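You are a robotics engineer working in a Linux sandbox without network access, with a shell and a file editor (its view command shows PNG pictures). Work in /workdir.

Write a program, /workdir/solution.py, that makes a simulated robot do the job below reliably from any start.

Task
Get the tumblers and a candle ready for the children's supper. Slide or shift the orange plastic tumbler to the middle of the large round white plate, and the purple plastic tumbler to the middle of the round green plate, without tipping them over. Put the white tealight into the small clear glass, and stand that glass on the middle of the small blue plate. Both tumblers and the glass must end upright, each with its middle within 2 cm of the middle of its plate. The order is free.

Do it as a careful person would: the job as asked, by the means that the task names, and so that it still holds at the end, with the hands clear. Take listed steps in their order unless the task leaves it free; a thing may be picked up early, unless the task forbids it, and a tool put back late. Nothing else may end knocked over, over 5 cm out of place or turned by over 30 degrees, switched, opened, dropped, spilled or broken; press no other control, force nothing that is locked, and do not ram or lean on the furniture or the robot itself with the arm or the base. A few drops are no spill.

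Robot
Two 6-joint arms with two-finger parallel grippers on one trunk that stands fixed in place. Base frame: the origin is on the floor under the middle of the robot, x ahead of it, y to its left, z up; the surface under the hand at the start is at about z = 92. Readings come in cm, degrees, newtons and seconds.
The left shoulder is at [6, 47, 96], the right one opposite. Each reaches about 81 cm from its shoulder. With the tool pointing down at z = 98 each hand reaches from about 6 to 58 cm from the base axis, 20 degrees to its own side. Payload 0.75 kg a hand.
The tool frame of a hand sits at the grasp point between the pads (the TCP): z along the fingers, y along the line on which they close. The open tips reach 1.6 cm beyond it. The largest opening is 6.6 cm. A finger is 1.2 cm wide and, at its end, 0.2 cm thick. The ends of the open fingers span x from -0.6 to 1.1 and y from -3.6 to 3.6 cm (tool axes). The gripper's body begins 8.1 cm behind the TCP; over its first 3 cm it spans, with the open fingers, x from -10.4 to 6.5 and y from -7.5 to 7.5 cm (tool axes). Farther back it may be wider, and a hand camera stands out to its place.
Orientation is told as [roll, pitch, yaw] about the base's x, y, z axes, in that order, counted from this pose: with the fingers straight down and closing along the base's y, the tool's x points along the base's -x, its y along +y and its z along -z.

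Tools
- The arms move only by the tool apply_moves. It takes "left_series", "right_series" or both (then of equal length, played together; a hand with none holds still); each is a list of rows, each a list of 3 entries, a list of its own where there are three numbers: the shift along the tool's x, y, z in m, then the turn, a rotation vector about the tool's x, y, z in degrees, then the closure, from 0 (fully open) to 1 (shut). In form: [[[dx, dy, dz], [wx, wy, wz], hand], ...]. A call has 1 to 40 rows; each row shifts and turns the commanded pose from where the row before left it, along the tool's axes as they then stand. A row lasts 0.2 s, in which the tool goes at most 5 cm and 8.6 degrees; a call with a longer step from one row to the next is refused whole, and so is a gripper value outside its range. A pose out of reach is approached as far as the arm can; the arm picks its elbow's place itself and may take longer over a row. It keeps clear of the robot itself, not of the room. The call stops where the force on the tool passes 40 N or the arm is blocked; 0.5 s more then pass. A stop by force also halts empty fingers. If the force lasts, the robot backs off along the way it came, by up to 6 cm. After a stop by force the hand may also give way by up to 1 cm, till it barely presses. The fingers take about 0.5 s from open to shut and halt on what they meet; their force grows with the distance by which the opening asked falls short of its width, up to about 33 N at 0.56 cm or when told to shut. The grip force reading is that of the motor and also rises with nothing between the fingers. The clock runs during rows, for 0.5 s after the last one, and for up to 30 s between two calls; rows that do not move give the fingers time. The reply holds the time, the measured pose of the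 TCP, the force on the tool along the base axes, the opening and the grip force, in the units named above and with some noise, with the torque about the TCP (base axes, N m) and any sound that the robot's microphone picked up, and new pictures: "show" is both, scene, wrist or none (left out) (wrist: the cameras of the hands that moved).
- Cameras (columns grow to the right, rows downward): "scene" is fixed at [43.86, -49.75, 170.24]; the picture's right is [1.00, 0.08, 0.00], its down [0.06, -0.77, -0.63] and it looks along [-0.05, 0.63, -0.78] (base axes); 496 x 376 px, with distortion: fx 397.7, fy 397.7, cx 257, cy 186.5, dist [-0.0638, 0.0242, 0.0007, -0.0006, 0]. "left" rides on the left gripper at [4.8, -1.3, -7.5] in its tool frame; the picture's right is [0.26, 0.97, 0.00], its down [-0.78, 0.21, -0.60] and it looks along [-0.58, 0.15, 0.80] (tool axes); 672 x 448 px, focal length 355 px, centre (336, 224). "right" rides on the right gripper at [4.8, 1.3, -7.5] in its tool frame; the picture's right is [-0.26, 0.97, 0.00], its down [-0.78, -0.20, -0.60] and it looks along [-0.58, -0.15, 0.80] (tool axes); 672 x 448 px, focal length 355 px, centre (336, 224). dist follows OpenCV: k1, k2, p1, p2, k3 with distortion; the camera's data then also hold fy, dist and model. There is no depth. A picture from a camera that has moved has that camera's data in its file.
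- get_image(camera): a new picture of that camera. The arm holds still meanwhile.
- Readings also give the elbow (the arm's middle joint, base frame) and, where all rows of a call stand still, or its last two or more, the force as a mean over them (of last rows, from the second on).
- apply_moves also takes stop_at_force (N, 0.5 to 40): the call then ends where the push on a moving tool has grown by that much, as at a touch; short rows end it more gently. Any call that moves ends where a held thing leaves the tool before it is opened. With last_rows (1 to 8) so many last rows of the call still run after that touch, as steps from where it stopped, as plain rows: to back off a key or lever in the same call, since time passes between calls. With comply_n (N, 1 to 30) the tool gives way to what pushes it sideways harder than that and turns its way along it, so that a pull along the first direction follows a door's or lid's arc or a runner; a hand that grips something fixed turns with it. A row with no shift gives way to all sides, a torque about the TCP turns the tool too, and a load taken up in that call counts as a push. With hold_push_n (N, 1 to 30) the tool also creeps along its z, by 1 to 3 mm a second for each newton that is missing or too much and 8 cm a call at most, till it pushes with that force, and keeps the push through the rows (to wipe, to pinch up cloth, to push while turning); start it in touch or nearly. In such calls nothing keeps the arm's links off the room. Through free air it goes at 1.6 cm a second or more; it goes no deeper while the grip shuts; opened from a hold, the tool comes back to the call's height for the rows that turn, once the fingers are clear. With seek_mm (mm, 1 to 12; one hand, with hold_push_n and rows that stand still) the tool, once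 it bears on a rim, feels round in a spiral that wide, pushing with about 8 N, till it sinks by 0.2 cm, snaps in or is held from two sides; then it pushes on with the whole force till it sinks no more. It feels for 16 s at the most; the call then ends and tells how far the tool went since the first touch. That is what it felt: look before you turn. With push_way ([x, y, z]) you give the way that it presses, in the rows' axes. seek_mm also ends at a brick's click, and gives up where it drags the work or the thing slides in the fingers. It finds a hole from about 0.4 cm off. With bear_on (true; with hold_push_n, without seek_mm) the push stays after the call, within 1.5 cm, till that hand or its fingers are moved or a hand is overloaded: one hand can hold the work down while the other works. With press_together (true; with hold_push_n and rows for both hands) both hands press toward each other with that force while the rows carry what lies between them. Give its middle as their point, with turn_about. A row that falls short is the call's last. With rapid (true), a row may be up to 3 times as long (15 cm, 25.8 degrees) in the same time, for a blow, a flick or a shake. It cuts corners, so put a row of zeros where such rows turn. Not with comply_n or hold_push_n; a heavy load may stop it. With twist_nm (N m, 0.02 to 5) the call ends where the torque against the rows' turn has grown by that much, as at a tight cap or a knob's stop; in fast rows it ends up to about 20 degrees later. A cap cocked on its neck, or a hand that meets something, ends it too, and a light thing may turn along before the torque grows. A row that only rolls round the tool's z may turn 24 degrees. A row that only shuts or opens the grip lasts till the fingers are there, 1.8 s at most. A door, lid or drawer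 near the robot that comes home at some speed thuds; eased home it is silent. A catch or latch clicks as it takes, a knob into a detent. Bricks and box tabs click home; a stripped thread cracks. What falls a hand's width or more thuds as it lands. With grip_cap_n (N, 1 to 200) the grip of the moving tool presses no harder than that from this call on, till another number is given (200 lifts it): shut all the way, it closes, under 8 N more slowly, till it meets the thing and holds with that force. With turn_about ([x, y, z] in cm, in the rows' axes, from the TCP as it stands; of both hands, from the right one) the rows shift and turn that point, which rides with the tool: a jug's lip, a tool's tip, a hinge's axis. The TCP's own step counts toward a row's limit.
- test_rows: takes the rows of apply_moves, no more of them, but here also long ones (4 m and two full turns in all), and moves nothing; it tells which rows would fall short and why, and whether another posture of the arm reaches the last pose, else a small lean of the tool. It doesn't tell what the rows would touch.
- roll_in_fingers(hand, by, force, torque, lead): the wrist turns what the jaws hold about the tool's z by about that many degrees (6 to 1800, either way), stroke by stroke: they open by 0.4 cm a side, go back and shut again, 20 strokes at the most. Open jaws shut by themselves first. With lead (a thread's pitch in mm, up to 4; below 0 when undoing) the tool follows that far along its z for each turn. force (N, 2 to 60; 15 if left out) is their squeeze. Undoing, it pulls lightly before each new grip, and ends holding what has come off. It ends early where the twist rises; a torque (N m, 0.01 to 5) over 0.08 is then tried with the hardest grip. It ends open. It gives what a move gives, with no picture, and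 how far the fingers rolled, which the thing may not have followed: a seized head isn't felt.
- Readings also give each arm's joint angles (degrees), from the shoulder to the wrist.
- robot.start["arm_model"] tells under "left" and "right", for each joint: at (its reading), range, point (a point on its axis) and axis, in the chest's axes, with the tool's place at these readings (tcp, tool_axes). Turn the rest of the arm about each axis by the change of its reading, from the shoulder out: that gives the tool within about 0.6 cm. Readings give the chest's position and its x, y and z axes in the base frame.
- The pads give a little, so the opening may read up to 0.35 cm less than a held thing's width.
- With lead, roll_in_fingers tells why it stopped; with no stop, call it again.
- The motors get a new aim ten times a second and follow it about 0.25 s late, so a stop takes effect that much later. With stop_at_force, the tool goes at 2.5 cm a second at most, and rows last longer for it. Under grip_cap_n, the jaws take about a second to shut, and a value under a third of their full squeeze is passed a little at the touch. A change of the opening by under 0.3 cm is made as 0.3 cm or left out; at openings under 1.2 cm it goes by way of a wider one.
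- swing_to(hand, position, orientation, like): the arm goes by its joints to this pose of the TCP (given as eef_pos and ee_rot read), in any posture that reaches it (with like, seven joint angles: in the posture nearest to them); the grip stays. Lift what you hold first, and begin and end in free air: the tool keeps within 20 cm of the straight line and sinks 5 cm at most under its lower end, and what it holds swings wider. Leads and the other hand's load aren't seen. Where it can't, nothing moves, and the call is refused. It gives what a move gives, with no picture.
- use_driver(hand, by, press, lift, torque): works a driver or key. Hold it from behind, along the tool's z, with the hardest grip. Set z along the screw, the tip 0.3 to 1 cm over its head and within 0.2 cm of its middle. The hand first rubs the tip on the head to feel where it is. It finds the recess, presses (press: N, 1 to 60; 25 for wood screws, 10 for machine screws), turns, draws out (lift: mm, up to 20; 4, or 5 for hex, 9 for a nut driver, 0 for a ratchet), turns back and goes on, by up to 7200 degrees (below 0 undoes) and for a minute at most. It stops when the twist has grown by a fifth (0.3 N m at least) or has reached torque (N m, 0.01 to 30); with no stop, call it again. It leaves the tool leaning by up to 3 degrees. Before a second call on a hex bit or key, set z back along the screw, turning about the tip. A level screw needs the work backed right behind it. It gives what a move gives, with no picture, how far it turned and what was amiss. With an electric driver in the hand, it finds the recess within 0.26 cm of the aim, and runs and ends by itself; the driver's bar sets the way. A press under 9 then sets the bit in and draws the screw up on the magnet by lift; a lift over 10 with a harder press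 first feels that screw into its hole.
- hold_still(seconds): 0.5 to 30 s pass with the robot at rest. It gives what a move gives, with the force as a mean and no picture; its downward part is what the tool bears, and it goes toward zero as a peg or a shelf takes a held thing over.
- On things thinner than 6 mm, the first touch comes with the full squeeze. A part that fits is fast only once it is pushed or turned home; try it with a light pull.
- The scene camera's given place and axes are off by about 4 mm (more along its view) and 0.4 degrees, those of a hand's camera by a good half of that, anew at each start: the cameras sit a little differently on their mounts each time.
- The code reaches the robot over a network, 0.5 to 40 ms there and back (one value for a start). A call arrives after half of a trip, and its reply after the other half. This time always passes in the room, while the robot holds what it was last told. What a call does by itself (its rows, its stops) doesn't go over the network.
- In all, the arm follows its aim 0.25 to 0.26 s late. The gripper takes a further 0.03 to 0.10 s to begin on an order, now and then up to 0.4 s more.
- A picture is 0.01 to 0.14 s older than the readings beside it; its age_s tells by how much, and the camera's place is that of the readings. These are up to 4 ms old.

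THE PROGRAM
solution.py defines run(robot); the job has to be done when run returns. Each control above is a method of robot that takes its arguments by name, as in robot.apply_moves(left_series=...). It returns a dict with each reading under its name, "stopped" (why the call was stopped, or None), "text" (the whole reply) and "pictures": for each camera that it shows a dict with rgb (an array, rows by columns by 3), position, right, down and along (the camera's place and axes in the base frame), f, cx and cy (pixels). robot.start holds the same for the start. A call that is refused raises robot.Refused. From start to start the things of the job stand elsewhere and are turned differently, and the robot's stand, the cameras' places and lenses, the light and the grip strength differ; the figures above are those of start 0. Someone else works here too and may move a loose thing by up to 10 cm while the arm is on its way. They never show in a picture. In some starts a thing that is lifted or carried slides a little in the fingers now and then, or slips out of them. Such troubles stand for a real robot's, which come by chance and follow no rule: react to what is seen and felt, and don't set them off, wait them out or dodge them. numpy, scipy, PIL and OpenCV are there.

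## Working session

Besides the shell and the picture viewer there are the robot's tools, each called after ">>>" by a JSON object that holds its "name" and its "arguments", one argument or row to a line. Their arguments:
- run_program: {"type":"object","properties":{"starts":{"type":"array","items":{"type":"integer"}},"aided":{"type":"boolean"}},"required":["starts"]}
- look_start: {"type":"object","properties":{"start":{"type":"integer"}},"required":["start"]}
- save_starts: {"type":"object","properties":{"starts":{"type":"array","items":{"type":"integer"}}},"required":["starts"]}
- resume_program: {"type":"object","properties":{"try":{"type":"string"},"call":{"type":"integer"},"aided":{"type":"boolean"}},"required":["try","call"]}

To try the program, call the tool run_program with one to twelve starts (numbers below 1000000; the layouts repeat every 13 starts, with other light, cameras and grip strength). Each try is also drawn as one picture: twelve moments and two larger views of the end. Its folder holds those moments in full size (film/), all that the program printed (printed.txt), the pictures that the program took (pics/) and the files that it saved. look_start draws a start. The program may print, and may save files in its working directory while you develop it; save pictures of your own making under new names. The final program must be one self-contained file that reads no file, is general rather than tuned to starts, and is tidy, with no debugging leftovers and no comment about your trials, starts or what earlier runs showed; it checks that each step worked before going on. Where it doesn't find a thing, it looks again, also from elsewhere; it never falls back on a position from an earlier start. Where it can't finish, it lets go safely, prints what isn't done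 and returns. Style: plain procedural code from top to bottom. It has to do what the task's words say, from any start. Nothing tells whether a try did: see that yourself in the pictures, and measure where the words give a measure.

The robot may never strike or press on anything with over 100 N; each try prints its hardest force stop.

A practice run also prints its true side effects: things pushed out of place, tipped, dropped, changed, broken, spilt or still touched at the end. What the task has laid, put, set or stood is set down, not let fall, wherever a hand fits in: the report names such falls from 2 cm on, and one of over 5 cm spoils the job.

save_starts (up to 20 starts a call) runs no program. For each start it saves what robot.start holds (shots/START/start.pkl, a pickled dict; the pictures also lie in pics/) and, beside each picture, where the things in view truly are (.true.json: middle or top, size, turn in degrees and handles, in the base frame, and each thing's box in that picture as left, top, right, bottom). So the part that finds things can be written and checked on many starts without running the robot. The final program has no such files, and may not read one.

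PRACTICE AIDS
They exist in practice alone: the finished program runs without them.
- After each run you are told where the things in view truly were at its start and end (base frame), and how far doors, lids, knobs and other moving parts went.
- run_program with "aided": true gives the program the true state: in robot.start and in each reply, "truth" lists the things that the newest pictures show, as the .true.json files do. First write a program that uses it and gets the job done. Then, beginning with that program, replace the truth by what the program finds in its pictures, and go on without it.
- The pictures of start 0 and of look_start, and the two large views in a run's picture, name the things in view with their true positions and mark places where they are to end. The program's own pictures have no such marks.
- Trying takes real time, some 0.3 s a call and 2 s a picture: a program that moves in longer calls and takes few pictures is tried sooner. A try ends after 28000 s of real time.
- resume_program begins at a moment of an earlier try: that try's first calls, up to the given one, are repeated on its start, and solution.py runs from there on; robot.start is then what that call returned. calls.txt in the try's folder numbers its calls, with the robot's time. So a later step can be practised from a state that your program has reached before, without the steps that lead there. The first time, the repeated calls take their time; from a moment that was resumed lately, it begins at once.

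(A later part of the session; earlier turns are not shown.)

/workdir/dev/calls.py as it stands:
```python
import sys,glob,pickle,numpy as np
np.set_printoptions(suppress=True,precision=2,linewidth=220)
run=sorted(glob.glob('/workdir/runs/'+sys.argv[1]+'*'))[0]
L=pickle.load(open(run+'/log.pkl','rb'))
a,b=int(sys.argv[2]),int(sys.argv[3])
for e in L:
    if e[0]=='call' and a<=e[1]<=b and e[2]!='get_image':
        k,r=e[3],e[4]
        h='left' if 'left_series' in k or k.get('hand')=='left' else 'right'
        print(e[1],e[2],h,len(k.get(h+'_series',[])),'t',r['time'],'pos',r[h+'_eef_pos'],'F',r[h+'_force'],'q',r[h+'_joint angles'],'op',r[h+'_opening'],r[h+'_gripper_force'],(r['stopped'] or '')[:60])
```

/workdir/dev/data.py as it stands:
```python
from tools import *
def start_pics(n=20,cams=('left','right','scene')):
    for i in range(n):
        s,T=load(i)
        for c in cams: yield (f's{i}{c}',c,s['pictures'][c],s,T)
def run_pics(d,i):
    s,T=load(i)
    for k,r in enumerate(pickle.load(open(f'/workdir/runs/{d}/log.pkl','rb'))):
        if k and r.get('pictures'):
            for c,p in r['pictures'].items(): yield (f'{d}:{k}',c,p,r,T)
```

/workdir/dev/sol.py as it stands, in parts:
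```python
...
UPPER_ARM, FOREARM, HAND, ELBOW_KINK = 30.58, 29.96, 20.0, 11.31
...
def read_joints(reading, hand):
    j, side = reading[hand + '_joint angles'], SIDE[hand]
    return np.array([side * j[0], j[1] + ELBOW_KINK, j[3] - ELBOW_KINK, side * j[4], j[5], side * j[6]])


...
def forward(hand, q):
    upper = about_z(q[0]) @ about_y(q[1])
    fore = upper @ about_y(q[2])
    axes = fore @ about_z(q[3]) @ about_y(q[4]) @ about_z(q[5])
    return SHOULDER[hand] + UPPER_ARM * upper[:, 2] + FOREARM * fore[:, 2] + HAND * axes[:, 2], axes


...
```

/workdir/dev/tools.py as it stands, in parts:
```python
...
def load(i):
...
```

```bash
cd /workdir/dev && grep -n "PLAN\|carry\|lower" ../runs/007_start2/dbg.txt | cut -c1-200 | tail -8; python3 calls.py 007_start2 78 100 | tail -16;  grep -n "PLAN\|carry\|lower" ../runs/007_start0/dbg.txt | cut -c1-200 | tail -3; python3 calls.py 007_start0 74 100; cat show.py; rm -f m.png; python3 show.py 007_start0 46 48
```

```text
51:[50] carry ['right', 'purple'] (array([ 0.79, -0.11,  2.15]), True) t 78.9
53:[52] lower ['right', 'purple'] None t 82.0
58:[55] PLAN tealight ('left', array([ 28.12,  -5.52,  92.95, 110.  , -15.  ]), array([-68.,  45.,  52.,   1.,  68.,   1.]))
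71:[69] carry ['left', 'tealight'] (array([-0.08,  0.1 ,  0.57]), True) t 119.0
73:[74] lower ['left', 'tealight'] None t 126.3
78:[78] PLAN glass ('right', array([46.47,  4.63, 97.59, 60.  , 54.  ]), array([ 50.,  40.,  69.,  27.,  17., 147.]))
93:[99] carry ['right', 'glass'] (array([ 0.94, -0.04,  5.44]), True) t 170.6
95:[101] lower ['right', 'glass'] None t 174.8
85 apply_moves right 2 t 149.0 pos [43.95, 1.87, 100.43] F [-5.4, -4.9, -6.7] q [49.7, 22.9, 0.0, 85.8, 25.8, 17.8, 147.6] op 6.6 0.1 
86 apply_moves right 2 t 150.0 pos [44.18, 1.8, 100.52] F [12.4, 10.7, 0.2] q [49.6, 22.9, 0.0, 85.9, 26.1, 17.3, 147.0] op 6.6 0.1 
87 apply_moves right 1 t 150.8 pos [44.21, 1.75, 100.45] F [7.6, 7.0, -2.5] q [49.6, 22.9, 0.0, 86.0, 25.8, 17.0, 147.3] op 6.6 0.1 
88 apply_moves right 2 t 152.5 pos [44.15, 1.66, 100.28] F [13.4, 13.6, -1.5] q [49.6, 22.8, 0.0, 86.3, 25.8, 17.0, 147.3] op 6.6 0.2 
89 apply_moves right 1 t 153.2 pos [43.94, 1.79, 100.3] F [12.6, 13.3, -3.0] q [49.5, 22.8, 0.0, 86.4, 28.3, 17.2, 144.9] op 6.6 0.0 
90 apply_moves right 2 t 154.3 pos [44.02, 1.64, 100.57] F [-1.2, 0.0, -9.3] q [49.5, 22.5, 0.0, 86.2, 26.2, 17.7, 147.1] op 6.6 0.0 
91 apply_moves right 1 t 155.1 pos [44.03, 1.64, 100.63] F [-0.8, -0.9, -9.0] q [49.5, 22.5, 0.0, 86.1, 26.1, 17.8, 147.2] op 6.6 0.0 
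92 apply_moves right 6 t 157.4 pos [45.29, 3.79, 99.91] F [-11.5, -15.0, -0.6] q [50.2, 27.2, 0.0, 80.7, 23.8, 16.6, 149.5] op 6.6 0.1 
93 apply_moves right 3 t 158.6 pos [45.05, 3.98, 99.11] F [-10.1, -9.5, 0.7] q [50.3, 27.9, 0.0, 80.7, 26.1, 17.0, 147.3] op 6.6 0.0 
94 apply_moves right 2 t 159.5 pos [45.22, 3.85, 98.97] F [-6.9, -5.7, 1.9] q [50.1, 28.0, 0.0, 80.6, 25.4, 17.1, 148.0] op 6.6 0.0 
95 apply_moves right 4 t 161.2 pos [45.28, 3.73, 98.82] F [-6.8, -8.3, 0.9] q [50.1, 28.1, 0.0, 80.5, 23.9, 17.4, 149.8] op 5.61 18.2 
96 apply_moves right 4 t 162.6 pos [45.31, 3.92, 100.7] F [-1.4, -1.6, -11.8] q [50.1, 27.6, 0.0, 76.9, 19.1, 22.5, 154.4] op 5.61 18.3 
97 apply_moves right 2 t 163.5 pos [45.22, 3.77, 102.64] F [1.4, 4.0, -8.0] q [50.1, 26.0, 0.0, 76.5, 18.7, 23.2, 155.3] op 5.61 18.8 
98 apply_moves right 28 t 169.9 pos [68.37, -5.63, 103.64] F [-18.9, -10.1, -3.0] q [31.6, 54.5, 0.0, 26.3, 11.6, 38.9, 164.7] op 5.61 18.7 
99 apply_moves right 1 t 170.6 pos [68.4, -5.63, 103.46] F [-25.0, -14.0, -5.2] q [31.6, 54.7, 0.0, 26.3, 11.6, 38.9, 164.7] op 5.61 18.3 
100 apply_moves right 7 t 173.3 pos [68.25, -5.73, 99.46] F [-12.2, -6.5, 1.5] q [31.5, 56.8, 0.0, 27.4, 11.9, 40.3, 164.8] op 5.61 18.5 
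99:[66] PLAN glass ('left', array([ 42.36,  -2.13,  97.55, -40.  ,  50.  ]), array([-60.,  35.,  75.,  38.,  25., 138.]))
111:[83] carry ['left', 'glass'] (array([ 0.98, -0.05,  5.16]), True) t 176.6
113:[85] lower ['left', 'glass'] None t 180.4
74 apply_moves left 2 t 160.3 pos [38.92, -1.39, 100.45] F [1.8, -2.7, -6.7] q [61.1, 18.6, 0.0, 90.0, -37.2, 26.7, -138.1] op 6.56 0.1 
75 apply_moves left 2 t 161.2 pos [38.74, -1.31, 100.23] F [9.1, -16.7, -0.7] q [61.1, 18.5, 0.0, 90.5, -36.5, 26.4, -139.0] op 6.56 0.1 
76 apply_moves left 1 t 161.9 pos [38.73, -1.3, 100.23] F [9.1, -16.5, -0.5] q [61.1, 18.5, 0.0, 90.5, -36.5, 26.4, -139.0] op 6.56 0.0 
77 apply_moves left 6 t 164.3 pos [40.29, -2.91, 99.38] F [-8.7, 13.7, 0.1] q [60.4, 22.7, 0.0, 86.2, -37.1, 25.1, -139.2] op 6.56 0.0 
78 apply_moves left 3 t 165.4 pos [40.36, -2.82, 98.47] F [-1.1, 2.2, 4.1] q [60.0, 23.3, 0.0, 86.7, -36.2, 24.3, -139.4] op 6.56 0.0 
79 apply_moves left 4 t 167.1 pos [40.47, -2.82, 98.43] F [0.5, -1.9, 5.5] q [60.0, 23.3, 0.0, 86.8, -37.1, 24.2, -138.5] op 5.71 19.7 
80 apply_moves left 4 t 168.6 pos [40.65, -2.68, 100.74] F [0.6, 0.2, -11.0] q [60.1, 22.4, 0.0, 83.1, -32.2, 29.5, -144.5] op 5.71 20.1 
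81 apply_moves left 2 t 169.5 pos [40.69, -2.79, 101.93] F [3.8, -3.4, -8.2] q [60.1, 21.8, 0.0, 82.1, -31.2, 30.3, -145.5] op 5.71 20.1 
82 apply_moves left 29 t 175.9 pos [64.04, 2.37, 103.22] F [-4.1, 3.3, 2.3] q [42.6, 54.1, 0.0, 26.0, -25.8, 47.5, -154.8] op 5.71 19.5 
83 apply_moves left 1 t 176.6 pos [64.07, 2.4, 103.11] F [-12.9, 12.3, -2.5] q [42.6, 54.2, 0.0, 26.0, -25.9, 47.4, -154.8] op 5.71 19.5 
84 apply_moves left 7 t 178.9 pos [64.3, 2.4, 99.2] F [6.6, -8.0, 7.3] q [42.2, 56.5, 0.0, 27.4, -24.8, 46.7, -154.9] op 5.71 18.9 
85 apply_moves left 5 t 180.4 pos [64.32, 2.55, 99.17] F [-14.2, 13.5, 1.7] q [42.1, 57.4, 0.0, 25.2, -24.1, 48.6, -155.2] op 5.71 19.7 
86 apply_moves left 2 t 181.4 pos [64.3, 2.54, 98.14] F [-6.8, 7.7, -0.3] q [42.1, 58.4, 0.0, 24.5, -23.8, 49.3, -155.4] op 6.6 0.1 
87 apply_moves left 7 t 183.3 pos [59.53, 3.95, 101.26] F [21.5, -20.9, 3.9] q [44.2, 40.9, 0.0, 51.3, -28.9, 42.5, -148.3] op 6.6 0.0 
88 apply_moves left 1 t 184.1 pos [59.45, 4.0, 101.19] F [20.7, -20.4, 2.3] q [44.3, 40.7, 0.0, 51.7, -28.9, 42.3, -148.3] op 6.6 0.1 
89 apply_moves left 24 t 189.9 pos [27.55, 48.47, 118.49] F [7.2, -1.7, 6.9] q [-3.7, -37.5, 0.0, 101.2, -0.2, 91.9, -148.1] op 6.6 0.0 
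import sys,pickle
from tools import *
import sol
def obs(run):
    return [e for e in pickle.load(open(glob.glob(f'/workdir/runs/{run}*/log.pkl')[0],'rb')) if e[0]=='obs']
def pic(e,marks=None):
    _,n,c,p,w,now,T,F=e;im=p['rgb'].copy()
    for k,f in F.items():
        u=f['rays'][:,:2]*p['f']+[p['cx'],p['cy']]
        for a in u: cv2.circle(im,(int(a[0]),int(a[1])),2,(255,255,0),-1)
    cv2.putText(im,f'{n} {c}',(5,18),0,.6,(0,255,255),2)
    return im
if __name__=='__main__':
    O=obs(sys.argv[1]);want=list(map(int,sys.argv[2:]))
    ims=[pic(e) for e in O if e[1] in want]
    mosaic(ims,2 if len(ims)<=4 else 3)
```

View /workdir/dev/m.png

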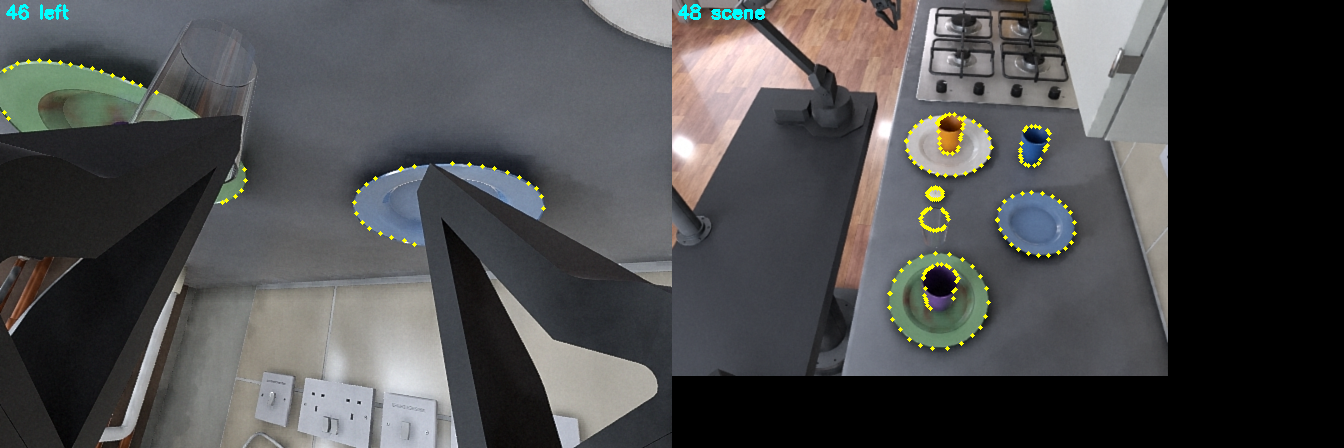

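```bash
cd /workdir/dev && cat > tau.py <<'EOF'
import sys,glob,pickle,numpy as np
from sol import *
np.set_printoptions(suppress=True,precision=2,linewidth=220)
def jac(h,q):
    p,R=forward(h,q);J=np.zeros((6,6))
    for k in range(6):
        d=np.zeros(6);d[k]=1e-3;p2,R2=forward(h,q+d)
        J[:3,k]=(p2-p)/100/np.radians(1e-3);J[3:,k]=Rotation.from_matrix(R2@R.T).as_rotvec()/np.radians(1e-3)
    return J
if __name__=='__main__':
  run=sorted(glob.glob('/workdir/runs/'+sys.argv[1]+'*'))[0]
  L=pickle.load(open(run+'/log.pkl','rb'))
  a,b=int(sys.argv[2]),int(sys.argv[3]);prev={}
  for e in L:
    if e[0]=='call' and e[2]!='get_image':
        k,r=e[3],e[4]
        h='left' if 'left_series' in k or k.get('hand')=='left' else 'right'
        q=read_joints(r,h);dq=q-prev.get(h,q);prev[h]=q
        if a<=e[1]<=b:
            F=np.r_[r[h+'_force'],r[h+'_wrist_torque']]
            print(e[1],h,'q2',q[2].round(),'|F|',np.linalg.norm(F[:3]).round(1),'tau',jac(h,q).T@F,'dq',dq.round(1))
EOF
python3 tau.py 007_start3 77 94; python3 tau.py 007_start2 95 104;python3 tau.py 007_start0 80 88
```

```text
77 right q2 100.0 |F| 15.5 tau [ 1.77  0.4  -4.07 -0.39 -2.06  0.07] dq [-1.5 -3.3  4.1 -6.6 -6.2  6.1]
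78 right q2 100.0 |F| 16.1 tau [ 1.75  0.42 -4.22 -0.42 -2.08  0.06] dq [-0.1 -0.1  0.1 -0.1 -0.4  0.2]
79 right q2 100.0 |F| 11.6 tau [-1.12  0.12  3.36  0.38  1.48 -0.04] dq [-0.3  5.2  0.1  0.7  0.2 -0.3]
80 right q2 100.0 |F| 11.0 tau [-0.95  0.55  3.51  0.43  1.37 -0.06] dq [ 0.   0.2 -0.1  0.   0.1  0. ]
81 right q2 97.0 |F| 14.8 tau [-0.95 -0.02  4.22  0.66  2.34  0.07] dq [-1.7  6.1 -2.8 -2.8 -3.3  2.2]
82 right q2 97.0 |F| 15.3 tau [ 1.68  1.3  -3.19 -0.38 -1.74 -0.04] dq [-0.4  0.   0.1  0.2 -0.2 -0.4]
83 right q2 97.0 |F| 15.4 tau [ 1.68  1.28 -3.24 -0.39 -1.75 -0.05] dq [-0.1  0.   0.   0.1  0.  -0.2]
84 right q2 95.0 |F| 15.4 tau [-0.92  0.08  4.39  0.68  2.27  0.09] dq [-1.6  4.  -2.3 -2.4 -2.7  2.4]
85 right q2 94.0 |F| 16.4 tau [-0.48  0.79  5.04  0.68  1.67 -0.06] dq [ 0.   0.6 -0.5  0.5  0.4 -1.3]
86 right q2 94.0 |F| 5.6 tau [-0.05 -1.09  0.6   0.21  0.68  0.1 ] dq [ 0.   0.   0.  -0.3  0.   0.6]
87 right q2 91.0 |F| 11.0 tau [ 0.09  5.27  4.57  0.65  0.61 -0.1 ] dq [-0.3 -1.9 -3.2  8.4  3.8 -9.4]
88 right q2 90.0 |F| 8.2 tau [ 0.57  3.79  1.63  0.45 -0.02  0.08] dq [ 0.2 -0.9 -0.6  0.4  0.3 -0.4]
89 right q2 22.0 |F| 37.6 tau [-1.8   4.52  7.25  0.15  5.89 -0.04] dq [-11.2  41.3 -68.4  26.9  17.8 -36.5]
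90 right q2 22.0 |F| 38.3 tau [-2.06  4.65  7.4   0.13  6.03 -0.01] dq [ 0.   0.  -0.2  0.   0.1  0. ]
91 right q2 27.0 |F| 35.9 tau [-2.57  3.8   7.06  0.06  5.46 -0.03] dq [-0.3  0.   5.6 -1.4 -4.3  1.6]
92 right q2 27.0 |F| 5.4 tau [-1.83  0.09  0.89 -0.22  1.17  0.03] dq [ 0.   0.  -0.2 -0.3  0.1  0.2]
93 right q2 46.0 |F| 30.8 tau [ 1.37 -1.2  -6.32 -0.28 -4.46  0.04] dq [  1.6 -13.9  18.6  -2.1  -3.4   3.9]
94 right q2 46.0 |F| 29.4 tau [ 1.63 -0.45 -5.6  -0.13 -4.16  0.06] dq [0.1 0.  0.1 0.  0.  0. ]
95 right q2 69.0 |F| 10.8 tau [ 0.17 -0.95  1.76  0.08  1.01  0.13] dq [ 0.   0.1 -0.1 -1.5  0.3  1.8]
96 right q2 66.0 |F| 12.0 tau [-0.05  7.15  5.39 -0.17  1.67  0.11] dq [ 0.  -0.5 -3.6 -4.8  5.1  4.6]
97 right q2 65.0 |F| 9.1 tau [ 0.84  5.28  2.84 -0.14  0.74 -0.07] dq [ 0.  -1.6 -0.4 -0.4  0.7  0.9]
98 right q2 15.0 |F| 21.6 tau [ 1.53  0.71  2.56  0.11  2.8  -0.05] dq [-18.5  28.5 -50.2  -7.1  15.7   9.4]
99 right q2 15.0 |F| 29.1 tau [ 1.55  1.68  3.79  0.01  3.69 -0.09] dq [0.  0.2 0.  0.  0.  0. ]
100 right q2 16.0 |F| 13.9 tau [ 0.98 -1.5   0.5   0.06  1.44 -0.08] dq [-0.1  2.1  1.1  0.3  1.4  0.1]
101 right q2 14.0 |F| 9.9 tau [ 1.13 -3.54 -1.2   0.22  0.62 -0.04] dq [ 0.   1.  -1.7 -0.5  0.1  0.4]
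102 right q2 13.0 |F| 33.0 tau [0.89 1.92 4.12 0.07 4.05 0.03] dq [ 0.   0.8 -0.9 -0.4  0.7  0.7]
103 right q2 44.0 |F| 30.2 tau [-1.15 -0.05 -5.16 -0.02 -3.58 -0.08] dq [ -1.1 -19.4  30.8   4.6 -10.4  -5.5]
104 right q2 45.0 |F| 30.2 tau [-0.8   0.34 -4.94  0.06 -3.45 -0.06] dq [ 0.  -0.2  0.6  0.1 -0.3  0. ]
80 left q2 72.0 |F| 11.0 tau [ 0.13  6.26  4.36 -0.41  0.87  0.07] dq [-0.1 -0.9 -3.7 -4.9  5.3  6. ]
81 left q2 71.0 |F| 9.7 tau [ 0.66  5.19  2.58 -0.29  0.39 -0.05] dq [ 0.  -0.6 -1.  -1.   0.8  1. ]
82 left q2 15.0 |F| 5.7 tau [ 0.22 -1.61 -0.31  0.04  0.76 -0.05] dq [ 17.5  32.3 -56.1  -5.4  17.2   9.3]
83 left q2 15.0 |F| 18.0 tau [ 1.52  0.87  2.43  0.05  2.93 -0.02] dq [ 0.   0.1  0.   0.1 -0.1  0. ]
84 left q2 16.0 |F| 12.7 tau [-1.55 -4.6  -3.72  0.07 -1.99 -0.07] dq [ 0.4  2.3  1.4 -1.1 -0.7  0.1]
85 left q2 14.0 |F| 19.7 tau [ 1.58 -1.77  0.89  0.3   2.48 -0.01] dq [ 0.1  0.9 -2.2 -0.7  1.9  0.3]
86 left q2 13.0 |F| 10.3 tau [ 1.36 -0.24  0.75  0.07  1.23 -0.1 ] dq [ 0.   1.  -0.7 -0.3  0.7  0.2]
87 left q2 40.0 |F| 30.2 tau [-1.73 -0.72 -5.39  0.25 -4.23 -0.06] dq [ -2.1 -17.5  26.8   5.1  -6.8  -7.1]
88 left q2 40.0 |F| 29.2 tau [-1.79  0.39 -4.53  0.11 -3.87 -0.04] dq [-0.1 -0.2  0.4  0.  -0.2  0. ]
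```

```bash
cd /workdir/dev && cat > fitfr.py <<'EOF'
import sys,glob,pickle,numpy as np
from tau import *
for run in sorted(glob.glob('/workdir/runs/00[5-9]*'))+sorted(glob.glob('/workdir/runs/0[1-9]*')):
  try:L=pickle.load(open(run+'/log.pkl','rb'))
  except: continue
  for hand in SIDE:
    prev=None;D=[]
    for e in L:
      if e[0]=='call' and e[2]=='apply_moves' and hand+'_series' in e[3]:
        k,r=e[3],e[4];q=read_joints(r,hand)
        rows=k[hand+'_series']
        if prev is not None and len(rows)>3 and not r['stopped']:
            J=jac(hand,q);p,R=forward(hand,q)
            v=np.r_[R@np.array(rows[-1][0]),R@np.radians(rows[-1][1])]
            dq=np.degrees(np.linalg.solve(J,v))
            if np.abs(dq[1:3]).min()>0.3: D.append((J,np.tanh(dq/0.3),np.array(r[hand+'_force']),q,r[hand+'_gripper_force']>3,e[1]))
        prev=q
    if len(D)<8: continue
    best=None
    for lam in (0,0.01,0.02,0.03,0.05,0.08):
      for w in (0,0.3,1,3):
        A=[];b=[]
        for J,s,F,q,held,n in D:
            W=np.array([1,1,1,w,w,w]);Jv=J[:3]*W
            P=np.linalg.solve(Jv@Jv.T+lam**2*np.eye(3),Jv)*W
            A.append(np.c_[-P*s,[0,0,-held],[0,0,1]]);b.append(F)
        A=np.vstack(A);b=np.concatenate(b);x=np.linalg.lstsq(A,b,rcond=None)[0];rms=np.std(A@x-b)
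        if best is None or rms<best[0]: best=(rms,lam,w,x)
    print(run[-10:],hand,len(D),best)
EOF
python3 fitfr.py
```

```text
005_start3 left 11 (np.float64(3.3453593285627954), 0.08, 0.3, array([ 0.66,  1.98,  4.01,  0.97, -3.7 ,  0.  , -1.85,  0.46]))
005_start3 right 20 (np.float64(4.349610045341606), 0.05, 0, array([ 0.56,  0.43,  4.54, -0.  ,  0.  ,  0.  ,  2.51, -3.82]))
007_start0 left 20 (np.float64(2.8381434841628446), 0.08, 1, array([ 0.24,  2.48,  5.13, -0.11, -1.41,  0.  , -0.26, -0.64]))
007_start2 right 10 (np.float64(3.1358107252677874), 0.08, 1, array([ 0.06,  2.68,  4.26,  0.28, -0.71,  0.  ,  0.5 ,  0.15]))
007_start3 right 17 (np.float64(3.7699893062525143), 0, 0.3, array([ 0.03,  1.4 ,  3.6 ,  2.86, -5.62, -0.  ,  5.24, -1.04]))
```

```bash
cd /workdir/dev && cat > maxf.py <<'EOF'
import sys,glob,pickle,numpy as np
from tau import *
for run in sorted(sum([glob.glob('/workdir/runs/'+a+'*') for a in sys.argv[1:]],[])):
  try:L=pickle.load(open(run+'/log.pkl','rb'))
  except: continue
  out=[]
  for e in L:
    if e[0]=='call' and e[2]=='apply_moves':
        k,r=e[3],e[4];h='left' if 'left_series' in k else 'right'
        out.append((round(np.linalg.norm(r[h+'_force'])),h[0],round(read_joints(r,h)[2]),e[1]))
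  print(run[-12:],sorted(out)[::-1][:9])
EOF
python3 maxf.py 00; cat ../runs/007_start3/calls.txt | sed -n 88,94p | cut -c1-400
```

```text
88 156.5 s apply_moves
89 161.8 s apply_moves
90 162.5 s apply_moves
91 164.6 s apply_moves
92 165.7 s apply_moves
93 167.6 s apply_moves
94 168.3 s apply_movesTraceback (most recent call last):
  File "/workdir/dev/maxf.py", line 8, in <module>
    if e[0]=='call' and e[2]=='apply_moves':
       ~^^^
KeyError: 0
```

```bash
cd /workdir/dev && python3 maxf.py 005 006 007; python3 - <<'EOF'
import pickle,numpy as np
np.set_printoptions(suppress=True,precision=2)
L=pickle.load(open('/workdir/runs/007_start3/log.pkl','rb'))
for e in L:
    if e[0]=='call' and e[1] in (91,):
        for r in e[3]['right_series']: print(np.array(r[0])*100,np.array(r[1]))
        print(e[4]['text'])
EOF
```

```text
s/005_start3 [(39, 'r', 27, 98), (38, 'r', 20, 104), (37, 'r', 20, 105), (36, 'r', 33, 101), (35, 'r', 22, 97), (35, 'r', 22, 96), (35, 'r', 21, 119), (34, 'r', 21, 120), (33, 'r', 14, 3)]
s/007_start0 [(30, 'l', 40, 87), (29, 'l', 40, 88), (20, 'l', 14, 85), (19, 'l', 79, 76), (19, 'l', 79, 75), (18, 'l', 15, 83), (16, 'r', 98, 35), (16, 'l', 75, 77), (16, 'l', 74, 53)]
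s/007_start2 [(34, 'l', 25, 74), (33, 'r', 13, 102), (32, 'l', 17, 72), (30, 'r', 45, 104), (30, 'r', 44, 103), (30, 'l', 28, 67), (30, 'l', 15, 71), (29, 'r', 15, 99), (28, 'l', 24, 76)]
s/007_start3 [(38, 'r', 22, 90), (38, 'r', 22, 89), (36, 'r', 27, 91), (32, 'l', 25, 5), (31, 'r', 46, 93), (31, 'r', 43, 57), (31, 'l', 24, 6), (30, 'r', 39, 62), (30, 'r', 39, 56)]
[ 0.86  0.08 -0.87] [0.14 1.11 0.16]
[-0.55  0.11  0.51] [ 0.02  0.03 -0.03]
[-0.57  0.11  0.49] [ 0.05  0.02 -0.04]
[-0.59  0.11  0.47] [ 0.07  0.01 -0.04]
[-0.61  0.11  0.45] [ 0.1  -0.   -0.04]
time: 164.6
left_eef_pos: [27.7, 48.36, 118.44]
left_ee_rot: [15.1, 19.0, -136.2]
left_force: [0.4, -0.1, 0.5]
left_wrist_torque: [-0.05, 0.0, -0.03]
left_opening: 6.6
left_gripper_force: 0.1
left_joint angles: [-3.2, -37.2, 0.0, 101.1, -0.4, 91.9, -142.1]
left_elbow: [-7.39, 46.19, 123.49]
right_eef_pos: [64.79, -6.48, 99.56]
right_ee_rot: [0.1, 50.6, -159.5]
right_force: [-26.6, -22.9, -7.6]
right_wrist_torque: [0.2, -0.35, 0.13]
right_opening: 5.59
right_gripper_force: 19.1
right_joint angles: [38.4, 49.2, 0.0, 38.7, -20.0, 44.7, -154.0]
right_elbow: [26.8, -30.49, 111.11]
right joints allow a turn about the tool's z of: [330.0, -20.0]
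chest position: [0.02, -0.0, 96.01]
chest axes: [[1.0, 0.0, 0.0], [0.0, 1.0, 0.0], [0.0, 0.0, 1.0]]
stops so far: 1, the hardest at 40 N
stopped in row 5 (right hand): the force on the tool passed its limit at 40 N (the readings are from after the stop); the commanded pose is now the measured one
```

```bash
cd /workdir/dev && cat > tau2.py <<'EOF'
import sys,glob,pickle,numpy as np
from sol import *
np.set_printoptions(suppress=True,precision=2,linewidth=220)
def wj(h,q):
    def w(q):
        p,R=forward(h,q);return p-HAND*R[:,2]
    return np.stack([(w(q+1e-3*(np.arange(6)==k))-w(q))/100/np.radians(1e-3) for k in range(3)],1)
if __name__=='__main__':
  run=sorted(glob.glob('/workdir/runs/'+sys.argv[1]+'*'))[0]
  L=pickle.load(open(run+'/log.pkl','rb'))
  a,b=int(sys.argv[2]),int(sys.argv[3]);prev={}
  for e in L:
    if e[0]=='call' and e[2]!='get_image':
        k,r=e[3],e[4]
        h='left' if 'left_series' in k or k.get('hand')=='left' else 'right'
        q=read_joints(r,h);dq=q-prev.get(h,q);prev[h]=q
        if a<=e[1]<=b:
            F=np.array(r[h+'_force'])
            print(e[1],h,'q',q[1:3].round(),'|F|',np.linalg.norm(F[:3]).round(1),'tau',-wj(h,q).T@F,'dq',dq[:3].round(1))
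EOF
python3 tau2.py 007_start3 52 95; python3 tau2.py 007_start2 95 104;python3 tau2.py 007_start0 80 88
```

```text
52 right q [20. 90.] |F| 8.3 tau [-0.09  1.89  2.44] dq [0.  0.9 2.1]
53 right q [21. 90.] |F| 10.8 tau [0.33 2.42 3.16] dq [0.1 0.3 0.1]
54 right q [17. 76.] |F| 9.5 tau [-0.11 -3.13 -2.81] dq [ -0.3  -3.6 -14.5]
55 right q [41. 39.] |F| 30.1 tau [-0.25  1.51 -2.31] dq [-14.7  23.8 -36.5]
56 right q [41. 39.] |F| 30.0 tau [ 0.11  1.77 -2.14] dq [ 0.   0.2 -0.3]
57 right q [41. 43.] |F| 31.3 tau [-0.21 -3.63  1.64] dq [-0.1 -0.1  4.4]
58 right q [40. 44.] |F| 28.6 tau [-0.66 -3.47  1.42] dq [-0.2 -1.1  0.3]
59 right q [40. 48.] |F| 28.6 tau [ 0.23 -3.15  1.89] dq [ 0.1 -0.3  4.1]
60 right q [40. 48.] |F| 21.9 tau [ 0.45 -3.33  0.94] dq [0.  0.  0.1]
61 right q [39. 48.] |F| 27.4 tau [ 0.62 -3.05  1.8 ] dq [ 0.2 -0.1  0.1]
62 right q [40. 39.] |F| 30.4 tau [-0.23  1.63 -2.24] dq [-0.2  0.6 -9.1]
63 right q [40. 39.] |F| 29.1 tau [-0.33  1.67 -2.08] dq [ 0.   0.  -0.1]
64 right q [  5. 101.] |F| 15.8 tau [ 0.34 -2.18  2.36] dq [ 13.7 -34.7  62. ]
65 right q [  5. 101.] |F| 12.7 tau [-0.24 -2.6   1.23] dq [ 0.  -0.3  0.4]
66 right q [  5. 101.] |F| 12.1 tau [-0.16 -2.55  1.13] dq [0. 0. 0.]
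67 right q [ 11. 100.] |F| 16.1 tau [ 0.67  0.92 -3.22] dq [ 0.7  5.6 -0.8]
68 right q [ 11. 100.] |F| 14.9 tau [ 0.54  1.48 -2.6 ] dq [ 0.   0.1 -0.1]
69 right q [16. 98.] |F| 15.2 tau [-0.47  2.33 -2.06] dq [-2.9  5.7 -2. ]
70 right q [17. 98.] |F| 14.2 tau [-0.49  2.29 -1.82] dq [-0.1  0.1 -0.1]
71 right q [21. 96.] |F| 14.6 tau [-0.53  2.36 -1.85] dq [-1.5  4.5 -2.6]
72 right q [21. 95.] |F| 11.9 tau [ 0.78  1.58 -1.7 ] dq [ 0.   0.1 -0.2]
73 right q [19. 91.] |F| 7.6 tau [ 0.21 -0.22 -1.76] dq [ 0.  -2.2 -3.9]
74 right q [19. 91.] |F| 7.5 tau [ 0.17  0.08 -1.58] dq [0. 0. 0.]
75 right q [ 9. 95.] |F| 15.2 tau [ 0.27 -3.32  1.25] dq [ 4.4 -9.5  3.9]
76 right q [ 9. 95.] |F| 16.6 tau [ 0.31 -3.74  1.27] dq [ 0.  -0.1  0.1]
77 right q [  6. 100.] |F| 15.5 tau [-0.6  -2.28  2.19] dq [-1.5 -3.3  4.1]
78 right q [  6. 100.] |F| 16.1 tau [-0.57 -2.34  2.3 ] dq [-0.1 -0.1  0.1]
79 right q [ 11. 100.] |F| 11.6 tau [ 0.33  1.34 -1.91] dq [-0.3  5.2  0.1]
80 right q [ 11. 100.] |F| 11.0 tau [ 0.3   0.94 -2.02] dq [ 0.   0.2 -0.1]
81 right q [17. 97.] |F| 14.8 tau [-0.44  2.27 -1.98] dq [-1.7  6.1 -2.8]
82 right q [17. 97.] |F| 15.3 tau [-0.6  -2.84  1.66] dq [-0.4  0.   0.1]
83 right q [17. 97.] |F| 15.4 tau [-0.6  -2.82  1.7 ] dq [-0.1  0.   0. ]
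84 right q [21. 95.] |F| 15.4 tau [-0.43  2.19 -2.12] dq [-1.6  4.  -2.3]
85 right q [22. 94.] |F| 16.4 tau [-0.27  1.36 -2.89] dq [ 0.   0.6 -0.5]
86 right q [22. 94.] |F| 5.6 tau [-0.44  1.64 -0.04] dq [0. 0. 0.]
87 right q [20. 91.] |F| 11.0 tau [ 0.11 -3.91 -3.22] dq [-0.3 -1.9 -3.2]
88 right q [19. 90.] |F| 8.2 tau [-0.31 -3.38 -1.21] dq [ 0.2 -0.9 -0.6]
89 right q [61. 22.] |F| 37.6 tau [ 0.13  1.12 -1.61] dq [-11.2  41.3 -68.4]
90 right q [61. 22.] |F| 38.3 tau [ 0.28  1.1  -1.64] dq [ 0.   0.  -0.2]
91 right q [61. 27.] |F| 35.9 tau [ 0.81  1.37 -1.89] dq [-0.3  0.   5.6]
92 right q [61. 27.] |F| 5.4 tau [1.17 0.92 0.12] dq [ 0.   0.  -0.2]
93 right q [47. 46.] |F| 30.8 tau [-0.01 -3.07  2.06] dq [  1.6 -13.9  18.6]
94 right q [47. 46.] |F| 29.4 tau [-0.26 -3.48  1.67] dq [0.1 0.  0.1]
95 right q [-26.  91.] |F| 12.0 tau [-0.22 -1.56  1.68] dq [-47.3 -72.6  45.2]
95 right q [39. 69.] |F| 10.8 tau [ 0.05  1.94 -0.77] dq [ 0.   0.1 -0.1]
96 right q [39. 66.] |F| 12.0 tau [-0.02 -5.34 -3.58] dq [ 0.  -0.5 -3.6]
97 right q [37. 65.] |F| 9.1 tau [-0.71 -4.53 -2.08] dq [ 0.  -1.6 -0.4]
98 right q [66. 15.] |F| 21.6 tau [-0.75  1.98  0.14] dq [-18.5  28.5 -50.2]
99 right q [66. 15.] |F| 29.1 tau [-0.68  1.91 -0.2 ] dq [0.  0.2 0. ]
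100 right q [68. 16.] |F| 13.9 tau [-0.48  2.86  0.86] dq [-0.1  2.1  1.1]
101 right q [69. 14.] |F| 9.9 tau [-0.67  4.08  1.75] dq [ 0.   1.  -1.7]
102 right q [70. 13.] |F| 33.0 tau [-0.08  2.05 -0.15] dq [ 0.   0.8 -0.9]
103 right q [51. 44.] |F| 30.2 tau [ 0.31 -3.43  1.68] dq [ -1.1 -19.4  30.8]
104 right q [50. 45.] |F| 30.2 tau [ 0.07 -3.72  1.56] dq [ 0.  -0.2  0.6]
80 left q [34. 72.] |F| 11.0 tau [-0.28 -5.06 -3.17] dq [-0.1 -0.9 -3.7]
81 left q [33. 71.] |F| 9.7 tau [-0.73 -4.65 -2.04] dq [ 0.  -0.6 -1. ]
82 left q [65. 15.] |F| 5.7 tau [0.2  2.26 0.95] dq [ 17.5  32.3 -56.1]
83 left q [66. 15.] |F| 18.0 tau [-0.18  1.73  0.17] dq [0.  0.1 0. ]
84 left q [68. 16.] |F| 12.7 tau [0.87 2.73 1.85] dq [0.4 2.3 1.4]
85 left q [69. 14.] |F| 19.7 tau [-0.29  3.92  1.26] dq [ 0.1  0.9 -2.2]
86 left q [70. 13.] |F| 10.3 tau [-0.67  1.29  0.29] dq [ 0.   1.  -0.7]
87 left q [52. 40.] |F| 30.2 tau [-0.   -3.16  1.51] dq [ -2.1 -17.5  26.8]
88 left q [52. 40.] |F| 29.2 tau [ 0.08 -3.86  1.05] dq [-0.1 -0.2  0.4]
```

```bash
cd /workdir/dev && cat t8.py tools.py; time python3 t8.py 2>&1 | tail -60
```

```text
from data import *
import sol,time,sys
from sol import *
np.set_printoptions(suppress=True,precision=1,linewidth=220)
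for i,sh in [(i,0) for i in range(13)]+[(2,1),(2,1.7),(10,1.5),(0,1.5)]:
    s,T=load(i);w=new_world(s)
    for n in SHAPE: w['state'][SLOT[n][:2]]=T[n][:2];w['known'].add(n)
    w["state"][6:8]=-sh*np.array([.8,-.6]);w["state"][15:17]=-sh*np.array([.8,.6])
    for n in GOAL:
        t=time.time();p=plan_job(w,n)
        if p is None: print(i,n,'NONE');continue
        h,pick=p;off=grasp_offset(n,pick[4]);pl=sites(w,h,n,goal_of(w,n),off,pick[4]);route=None
        for c,place in sorted(pl,key=lambda s:s[0]+.02*abs(wrapped(s[1][3]-pick[3]))):
            route=carry_route(w,h,n,off,pick,place,pick[2])
            if route: break
        print(i,n[:3],h[0],f'{time.time()-t:.1f}s',pick[3:],place[3],'cost',round(site_cost(w,h,n,pick),1),round(c,1),'lift',route[1],joints_for(w,h,pick).round(),joints_for(w,h,place).round())
        w['state'][SLOT[n][:2]]=goal_of(w,n)[:2]
import pickle,json,glob,numpy as np,cv2
from scipy.spatial.transform import Rotation as Rot
NAMES={'orange beaker':'orange','purple beaker':'purple','tealight':'tealight','juice glass':'glass','side plate4':'blue','side plate':'blue','green plate':'green','dirty plate':'green','dinner plate':'white','plate5':'white','blue beaker':'spare'}
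def truth_of(things,T=None):
    T={} if T is None else T
    for t in things:
        n=NAMES.get(t['name'])
        if n: T[n]=np.array(t.get('centre',t.get('top')),float)
    return T
def load(i):
    s=pickle.load(open(f'/workdir/shots/{i}/start.pkl','rb'))
    T={}
    for j in range(i%13,400,13):
      for f in glob.glob(f'/workdir/shots/{j}/pics/*.true.json'): truth_of(json.load(open(f))['things'],T)
    if 'white' not in T: T['white']=T['orange']+[0,4.5,-3.7]
    if 'green' not in T: T['green']=T['purple']+[0,-3.3,-3.7]
    if 'spare' not in T: T['spare']=np.array([T['white'][0]+22,T['white'][1]-2,96.3])
    return s,T
def cam(p):
    R=np.array([p['right'],p['down'],p['along']],float).T
    u,_,v=np.linalg.svd(R)
    return np.array(p['position'],float),u@v
def proj(p,X,c=None):
    o,R=c or cam(p)
    q=(X-o)@R
    z=np.maximum(q[...,2],1e-3)
    x,y=q[...,0]/z,q[...,1]/z
    if 'dist' in p:
        k1,k2,p1,p2,k3=p['dist'];r2=x*x+y*y;k=1+k1*r2+k2*r2*r2+k3*r2**3
        x,y=x*k+2*p1*x*y+p2*(r2+2*x*x),y*k+p1*(r2+2*y*y)+2*p2*x*y
    return np.stack([x*p['f']+p['cx'],y*p.get('fy',p['f'])+p['cy']],-1)
def ring(c,r,z,n=72):
    a=np.linspace(0,2*np.pi,n,endpoint=False)
    return np.stack([c[0]+r*np.cos(a),c[1]+r*np.sin(a),z+0*a],-1)
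def circles(T):
    C=[]
    for n,c in T.items():
        if n in('orange','purple','spare'): C+=[(n,c,3.5,c[2]+4.25),(n,c,2.7,c[2]-4.25)]
        elif n=='glass': C+=[(n,c,3,c[2]+4),(n,c,2.5,c[2]-4)]
        elif n=='tealight': C+=[(n,c,1.9,c[2]+.75)]
        else: C+=[(n,c,{'white':11.5,'green':10,'blue':8.8}[n],94.2)]
    return C
def overlay(p,T,c=None,k=1):
    im=cv2.resize(p['rgb'],None,fx=k,fy=k,interpolation=cv2.INTER_CUBIC)
    for n,cc,r,z in circles(T):
        for u in proj(p,ring(cc,r,z),c):
            if np.abs(u).max()<2000: cv2.circle(im,tuple(int(round(v)) for v in (u*k-.5)),1,(255,255,0),-1)
    return im
def mosaic(ims,nc,f='/workdir/dev/m.png'):
    H=max(i.shape[0] for i in ims);W=max(i.shape[1] for i in ims)
    ims=[np.pad(i,((0,H-i.shape[0]),(0,W-i.shape[1]),(0,0))) for i in ims]
    while len(ims)%nc: ims.append(ims[0]*0)
    cv2.imwrite(f,np.vstack([np.hstack(ims[r:r+nc]) for r in range(0,len(ims),nc)])[...,::-1])
2 ora l 0.5s [-30.  40.] -30.0 cost 1.7 1.7 lift 1.0 [-43.  14. 105.  22.  23. 149.] [-37.   9. 111.  13.  21. 162.]
2 pur r 0.6s [50. 40.] 50.0 cost 1.5 1.6 lift 1.0 [ 33.  12. 107.  27.  24. 142.] [ 28.  10. 111.  34.  26. 132.]
2 tea l 1.4s [120. -15.] 130.0 cost 2.9 1.5 lift 3.2 [-68.  45.  53.   2.  68.  -8.] [-47.  50.  30.  -1.  85.   3.]
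2 gla r 0.9s [60. 54.] 40.0 cost 1.9 2.0 lift 3.2 [ 50.  40.  68.  25.  20. 150.] [ 32.  69.  15.  10.  41. 167.]
3 ora l 0.6s [-30.  40.] -30.0 cost 1.7 1.5 lift 1.0 [-51.  23.  93.  28.  29. 138.] [-46.  17. 101.  25.  25. 144.]
3 pur r 0.6s [40. 40.] 40.0 cost 1.6 1.5 lift 1.0 [ 26.   5. 116.  25.  22. 146.] [ 19.   3. 118.  33.  24. 133.]
3 tea r 1.9s [-130.   -8.] -130.0 cost 2.7 1.1 lift 3.2 [55. 21. 89. -1. 62.  6.] [41. 41. 45.  1. 86. -9.]
3 gla r 1.1s [20. 50.] 20.0 cost 1.3 1.2 lift 3.2 [  50.   21.   95.  -54.   28. -109.] [  38.   61.   28.  -19.   44. -154.]
4 ora l 0.8s [-20.  40.] -20.0 cost 1.8 1.7 lift 1.0 [-35.   5. 115.  27.  22. 143.] [-27.   1. 120.  14.  20. 161.]
4 pur r 0.9s [60. 40.] 60.0 cost 1.5 1.6 lift 1.0 [ 40.  22.  94.  27.  28. 141.] [ 37.  19.  99.  32.  29. 133.]
4 tea l 1.9s [120.   0.] 120.0 cost 2.6 1.1 lift 3.2 [-45.  32.  72.   0.  76.  15.] [-58.  31.  60.   0.  89.   2.]
4 gla l 1.0s [-40.  45.] -20.0 cost 1.3 1.2 lift 3.2 [-67.  10. 108.  43.  28. 121.] [-35.  55.  36.  15.  46. 159.]
5 ora l 0.9s [-10.  40.] -10.0 cost 1.9 1.5 lift 1.0 [-36.   4. 116.  38.  27. 125.] [-28.   0. 121.  30.  23. 139.]
5 pur r 1.1s [60. 40.] 60.0 cost 1.5 1.5 lift 1.0 [ 43.  25.  90.  23.  28. 146.] [ 40.  21.  95.  28.  28. 139.]
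5 tea l 2.8s [120.   0.] 120.0 cost 2.5 1.2 lift 3.2 [-61.  31.  74.   0.  75.  -1.] [-41.  45.  37.   0.  98.  19.]
5 gla l 1.0s [-30.  45.] -20.0 cost 1.2 1.4 lift 3.2 [-46.  18.  97.  29.  24. 142.] [-31.  51.  43.  11.  42. 164.]
6 ora l 0.6s [-20.  40.] -20.0 cost 1.8 1.6 lift 1.0 [-41.   9. 111.  32.  25. 134.] [-34.   5. 116.  25.  22. 146.]
6 pur r 0.6s [50. 40.] 50.0 cost 1.5 1.5 lift 1.0 [ 40.  17. 101.  17.  23. 157.] [ 35.  14. 105.  24.  24. 147.]
6 tea l 1.5s [120.  -8.] 120.0 cost 2.7 1.1 lift 3.2 [-60.  27.  80.   0.  65.  -0.] [-65.  41.  45.   1.  86.  -5.]
6 gla l 1.3s [-50.  45.] -30.0 cost 1.2 1.2 lift 3.2 [-71.  21.  93.  33.  27. 135.] [-43.  49.  47.  14.  40. 160.]
7 ora r 0.9s [40. 40.] 40.0 cost 1.5 1.5 lift 1.0 [  55.   33.   77.  -18.   32. -153.] [  58.   40.   65.  -19.   37. -150.]
7 pur r 0.9s [30. 40.] 30.0 cost 1.7 1.6 lift 1.0 [  6.  -2. 123.  37.  26. 127.] [ -2.  -2. 123.  42.  30. 117.]
7 tea r 3.6s [-130.    0.] -130.0 cost 2.5 1.2 lift 3.2 [54. 22. 87.  0. 71.  4.] [ 32.  29.  63.   0.  88. -18.]
7 gla r 0.8s [20. 45.] 20.0 cost 1.3 1.2 lift 3.2 [  38.    7.  111.  -34.   22. -135.] [  30.   30.   79.  -15.   27. -160.]
8 ora r 0.7s [70. 40.] 70.0 cost 1.6 1.5 lift 1.0 [ 49.  29.  84.  26.  32. 141.] [ 52.  35.  74.  20.  34. 149.]
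8 pur r 0.7s [130.  40.] 130.0 cost 1.7 1.7 lift 1.0 [-3. 27. 87. 28. 95. 42.] [-7. 28. 86. 26. 97. 39.]
8 tea r 2.3s [-130.    0.] -130.0 cost 2.5 1.2 lift 3.2 [ 49.  10. 103.   0.  67.  -1.] [ 34.  20.  76.   0.  84. -16.]
8 gla r 0.8s [20. 45.] 20.0 cost 1.3 1.2 lift 3.2 [  41.   -1.  119.  -39.   24. -128.] [  30.   25.   86.  -16.   25. -159.]
9 ora r 0.7s [40. 40.] 40.0 cost 1.5 1.5 lift 1.0 [  56.   35.   75.  -19.   33. -152.] [  59.   42.   63.  -19.   38. -150.]
9 pur r 0.6s [30. 40.] 30.0 cost 1.7 1.6 lift 1.0 [  8.  -2. 123.  35.  25. 131.] [  0.  -2. 123.  41.  29. 119.]
9 tea r 2.1s [-140.    0.] -140.0 cost 2.6 1.1 lift 3.2 [47. 27. 80.  0. 73.  7.] [35. 21. 75.  0. 84. -5.]
9 gla r 0.9s [20. 45.] 20.0 cost 1.3 1.2 lift 3.2 [  43.   -0.  118.  -41.   25. -125.] [  32.   31.   77.  -18.   29. -156.]
10 ora r 0.9s [70. 40.] 70.0 cost 1.5 1.6 lift 1.0 [ 53.  49.  50.  16.  43. 156.] [ 56.  60.  31.  11.  51. 162.]
10 pur r 0.7s [40. 40.] 40.0 cost 1.6 1.6 lift 1.0 [ 21.   4. 117.  31.  24. 137.] [ 15.   2. 119.  38.  27. 126.]
10 tea r 2.4s [-130.    0.] -130.0 cost 2.5 1.1 lift 3.2 [53. 33. 70.  0. 76.  3.] [41. 37. 51.  0. 92. -9.]
10 gla r 1.1s [20. 54.] 20.0 cost 1.6 1.5 lift 3.2 [ 51.  14. 108. -72.  26. -90.] [  38.   67.   19.  -21.   44. -154.]
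11 ora r 0.6s [40. 40.] 40.0 cost 1.6 1.5 lift 1.0 [  53.   44.   59.  -13.   38. -160.] [  55.   53.   44.  -14.   45. -158.]
11 pur r 0.7s [30. 40.] 30.0 cost 1.6 1.6 lift 1.0 [ 11.   8. 113.  30.  24. 137.] [  5.   7. 114.  37.  27. 126.]
11 tea r 1.7s [-180.    0.] -180.0 cost 2.9 1.4 lift 3.2 [48. 28. 79.  0. 73. 48.] [40. 32. 59.  0. 89. 40.]
11 gla r 1.5s [20. 45.] 20.0 cost 1.3 1.2 lift 3.2 [  49.   11.  106.  -44.   29. -118.] [  32.   39.   63.  -16.   34. -158.]
12 ora r 0.8s [40. 40.] 40.0 cost 1.6 1.5 lift 1.0 [  58.   40.   67.  -19.   37. -150.] [  61.   48.   53.  -19.   43. -150.]
12 pur r 0.8s [40. 40.] 40.0 cost 1.7 1.7 lift 1.0 [ 10.   1. 120.  41.  29. 119.] [  3.  -0. 121.  45.  33. 111.]
12 tea r 2.2s [-130.    0.] -130.0 cost 2.5 1.1 lift 3.2 [54. 37. 65.  0. 79.  4.] [49. 21. 75.  0. 84. -1.]
12 gla r 1.1s [60. 45.] 60.0 cost 1.3 1.4 lift 3.2 [ 43.  -1. 119.  34.  22. 136.] [ 18.  57.  32.  34.  59. 128.]
2 ora l 0.5s [-30.  40.] -30.0 cost 1.7 1.7 lift 1.0 [-43.  16. 103.  21.  24. 150.] [-37.  11. 109.  13.  21. 162.]
2 pur r 0.6s [50. 40.] 50.0 cost 1.5 1.6 lift 1.0 [ 33.  14. 105.  27.  25. 142.] [ 28.  11. 108.  33.  26. 133.]
2 tea l 1.7s [120. -15.] 120.0 cost 2.9 1.8 lift 3.2 [-67.  47.  49.   2.  69.  -8.] [-46.  55.  21.  -4.  89.  14.]
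2 gla r 1.1s [110.  60.] 40.0 cost 4.3 2.6 lift 3.2 [ 37.  68.  20.  59.  76. 100.] [ 32.  70.  17.  13.  35. 165.]
2 ora l 0.8s [-30.  40.] -30.0 cost 1.7 1.7 lift 1.0 [-43.  17. 101.  21.  24. 151.] [-37.  12. 108.  13.  21. 162.]
2 pur r 0.7s [50. 40.] 50.0 cost 1.5 1.6 lift 1.0 [ 33.  15. 103.  26.  25. 143.] [ 28.  12. 107.  32.  26. 134.]
2 tea l 1.7s [120. -22.] 120.0 cost 3.1 1.2 lift 3.2 [-67.  43.  58.   3.  58.  -8.] [-45.  48.  36.  -6.  75.  16.]
2 gla r 0.9s [30. 60.] 30.0 cost 3.9 6.6 lift 3.2 [  60.   46.   63.  -61.   29. -107.] [  35.   71.   15.   -8.   32. -171.]
10 ora l 0.6s [-30.  40.] -30.0 cost 1.8 1.5 lift 1.0 [-52.  28.  85.  28.  32. 139.] [-48.  22.  94.  26.  28. 143.]
10 pur r 0.5s [40. 40.] 40.0 cost 1.6 1.6 lift 1.0 [ 22.   6. 114.  30.  24. 139.] [ 16.   4. 117.  36.  26. 128.]
10 tea r 2.1s [-130.    0.] -130.0 cost 2.5 1.1 lift 3.2 [53. 36. 66.  0. 78.  3.] [ 40.  41.  45.   0.  94. -10.]
10 gla r 0.9s [20. 57.] 20.0 cost 2.1 2.6 lift 3.2 [ 51.  16. 107. -81.  26. -81.] [  38.   70.   14.  -24.   41. -152.]
0 ora l 0.6s [-20.  40.] -20.0 cost 1.8 1.5 lift 1.0 [-38.  14. 105.  28.  25. 140.] [-32.  10. 110.  20.  22. 152.]
0 pur r 0.6s [50. 40.] 50.0 cost 1.5 1.5 lift 1.0 [ 38.  23.  93.  18.  26. 155.] [ 34.  19.  98.  24.  26. 146.]
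0 tea l 1.2s [130. -22.] 130.0 cost 3.1 1.5 lift 3.2 [-46.  33.  74.  -2.  51.   5.] [-54.  57.  19.   1.  82.  -4.]
0 gla l 1.0s [-30.  54.] -30.0 cost 1.6 2.0 lift 3.2 [-62.  39.  71.  52.  32. 112.] [-38.  69.  15.  10.  43. 168.]
real	1m21.638s
user	1m20.894s
sys	0m0.849s
```

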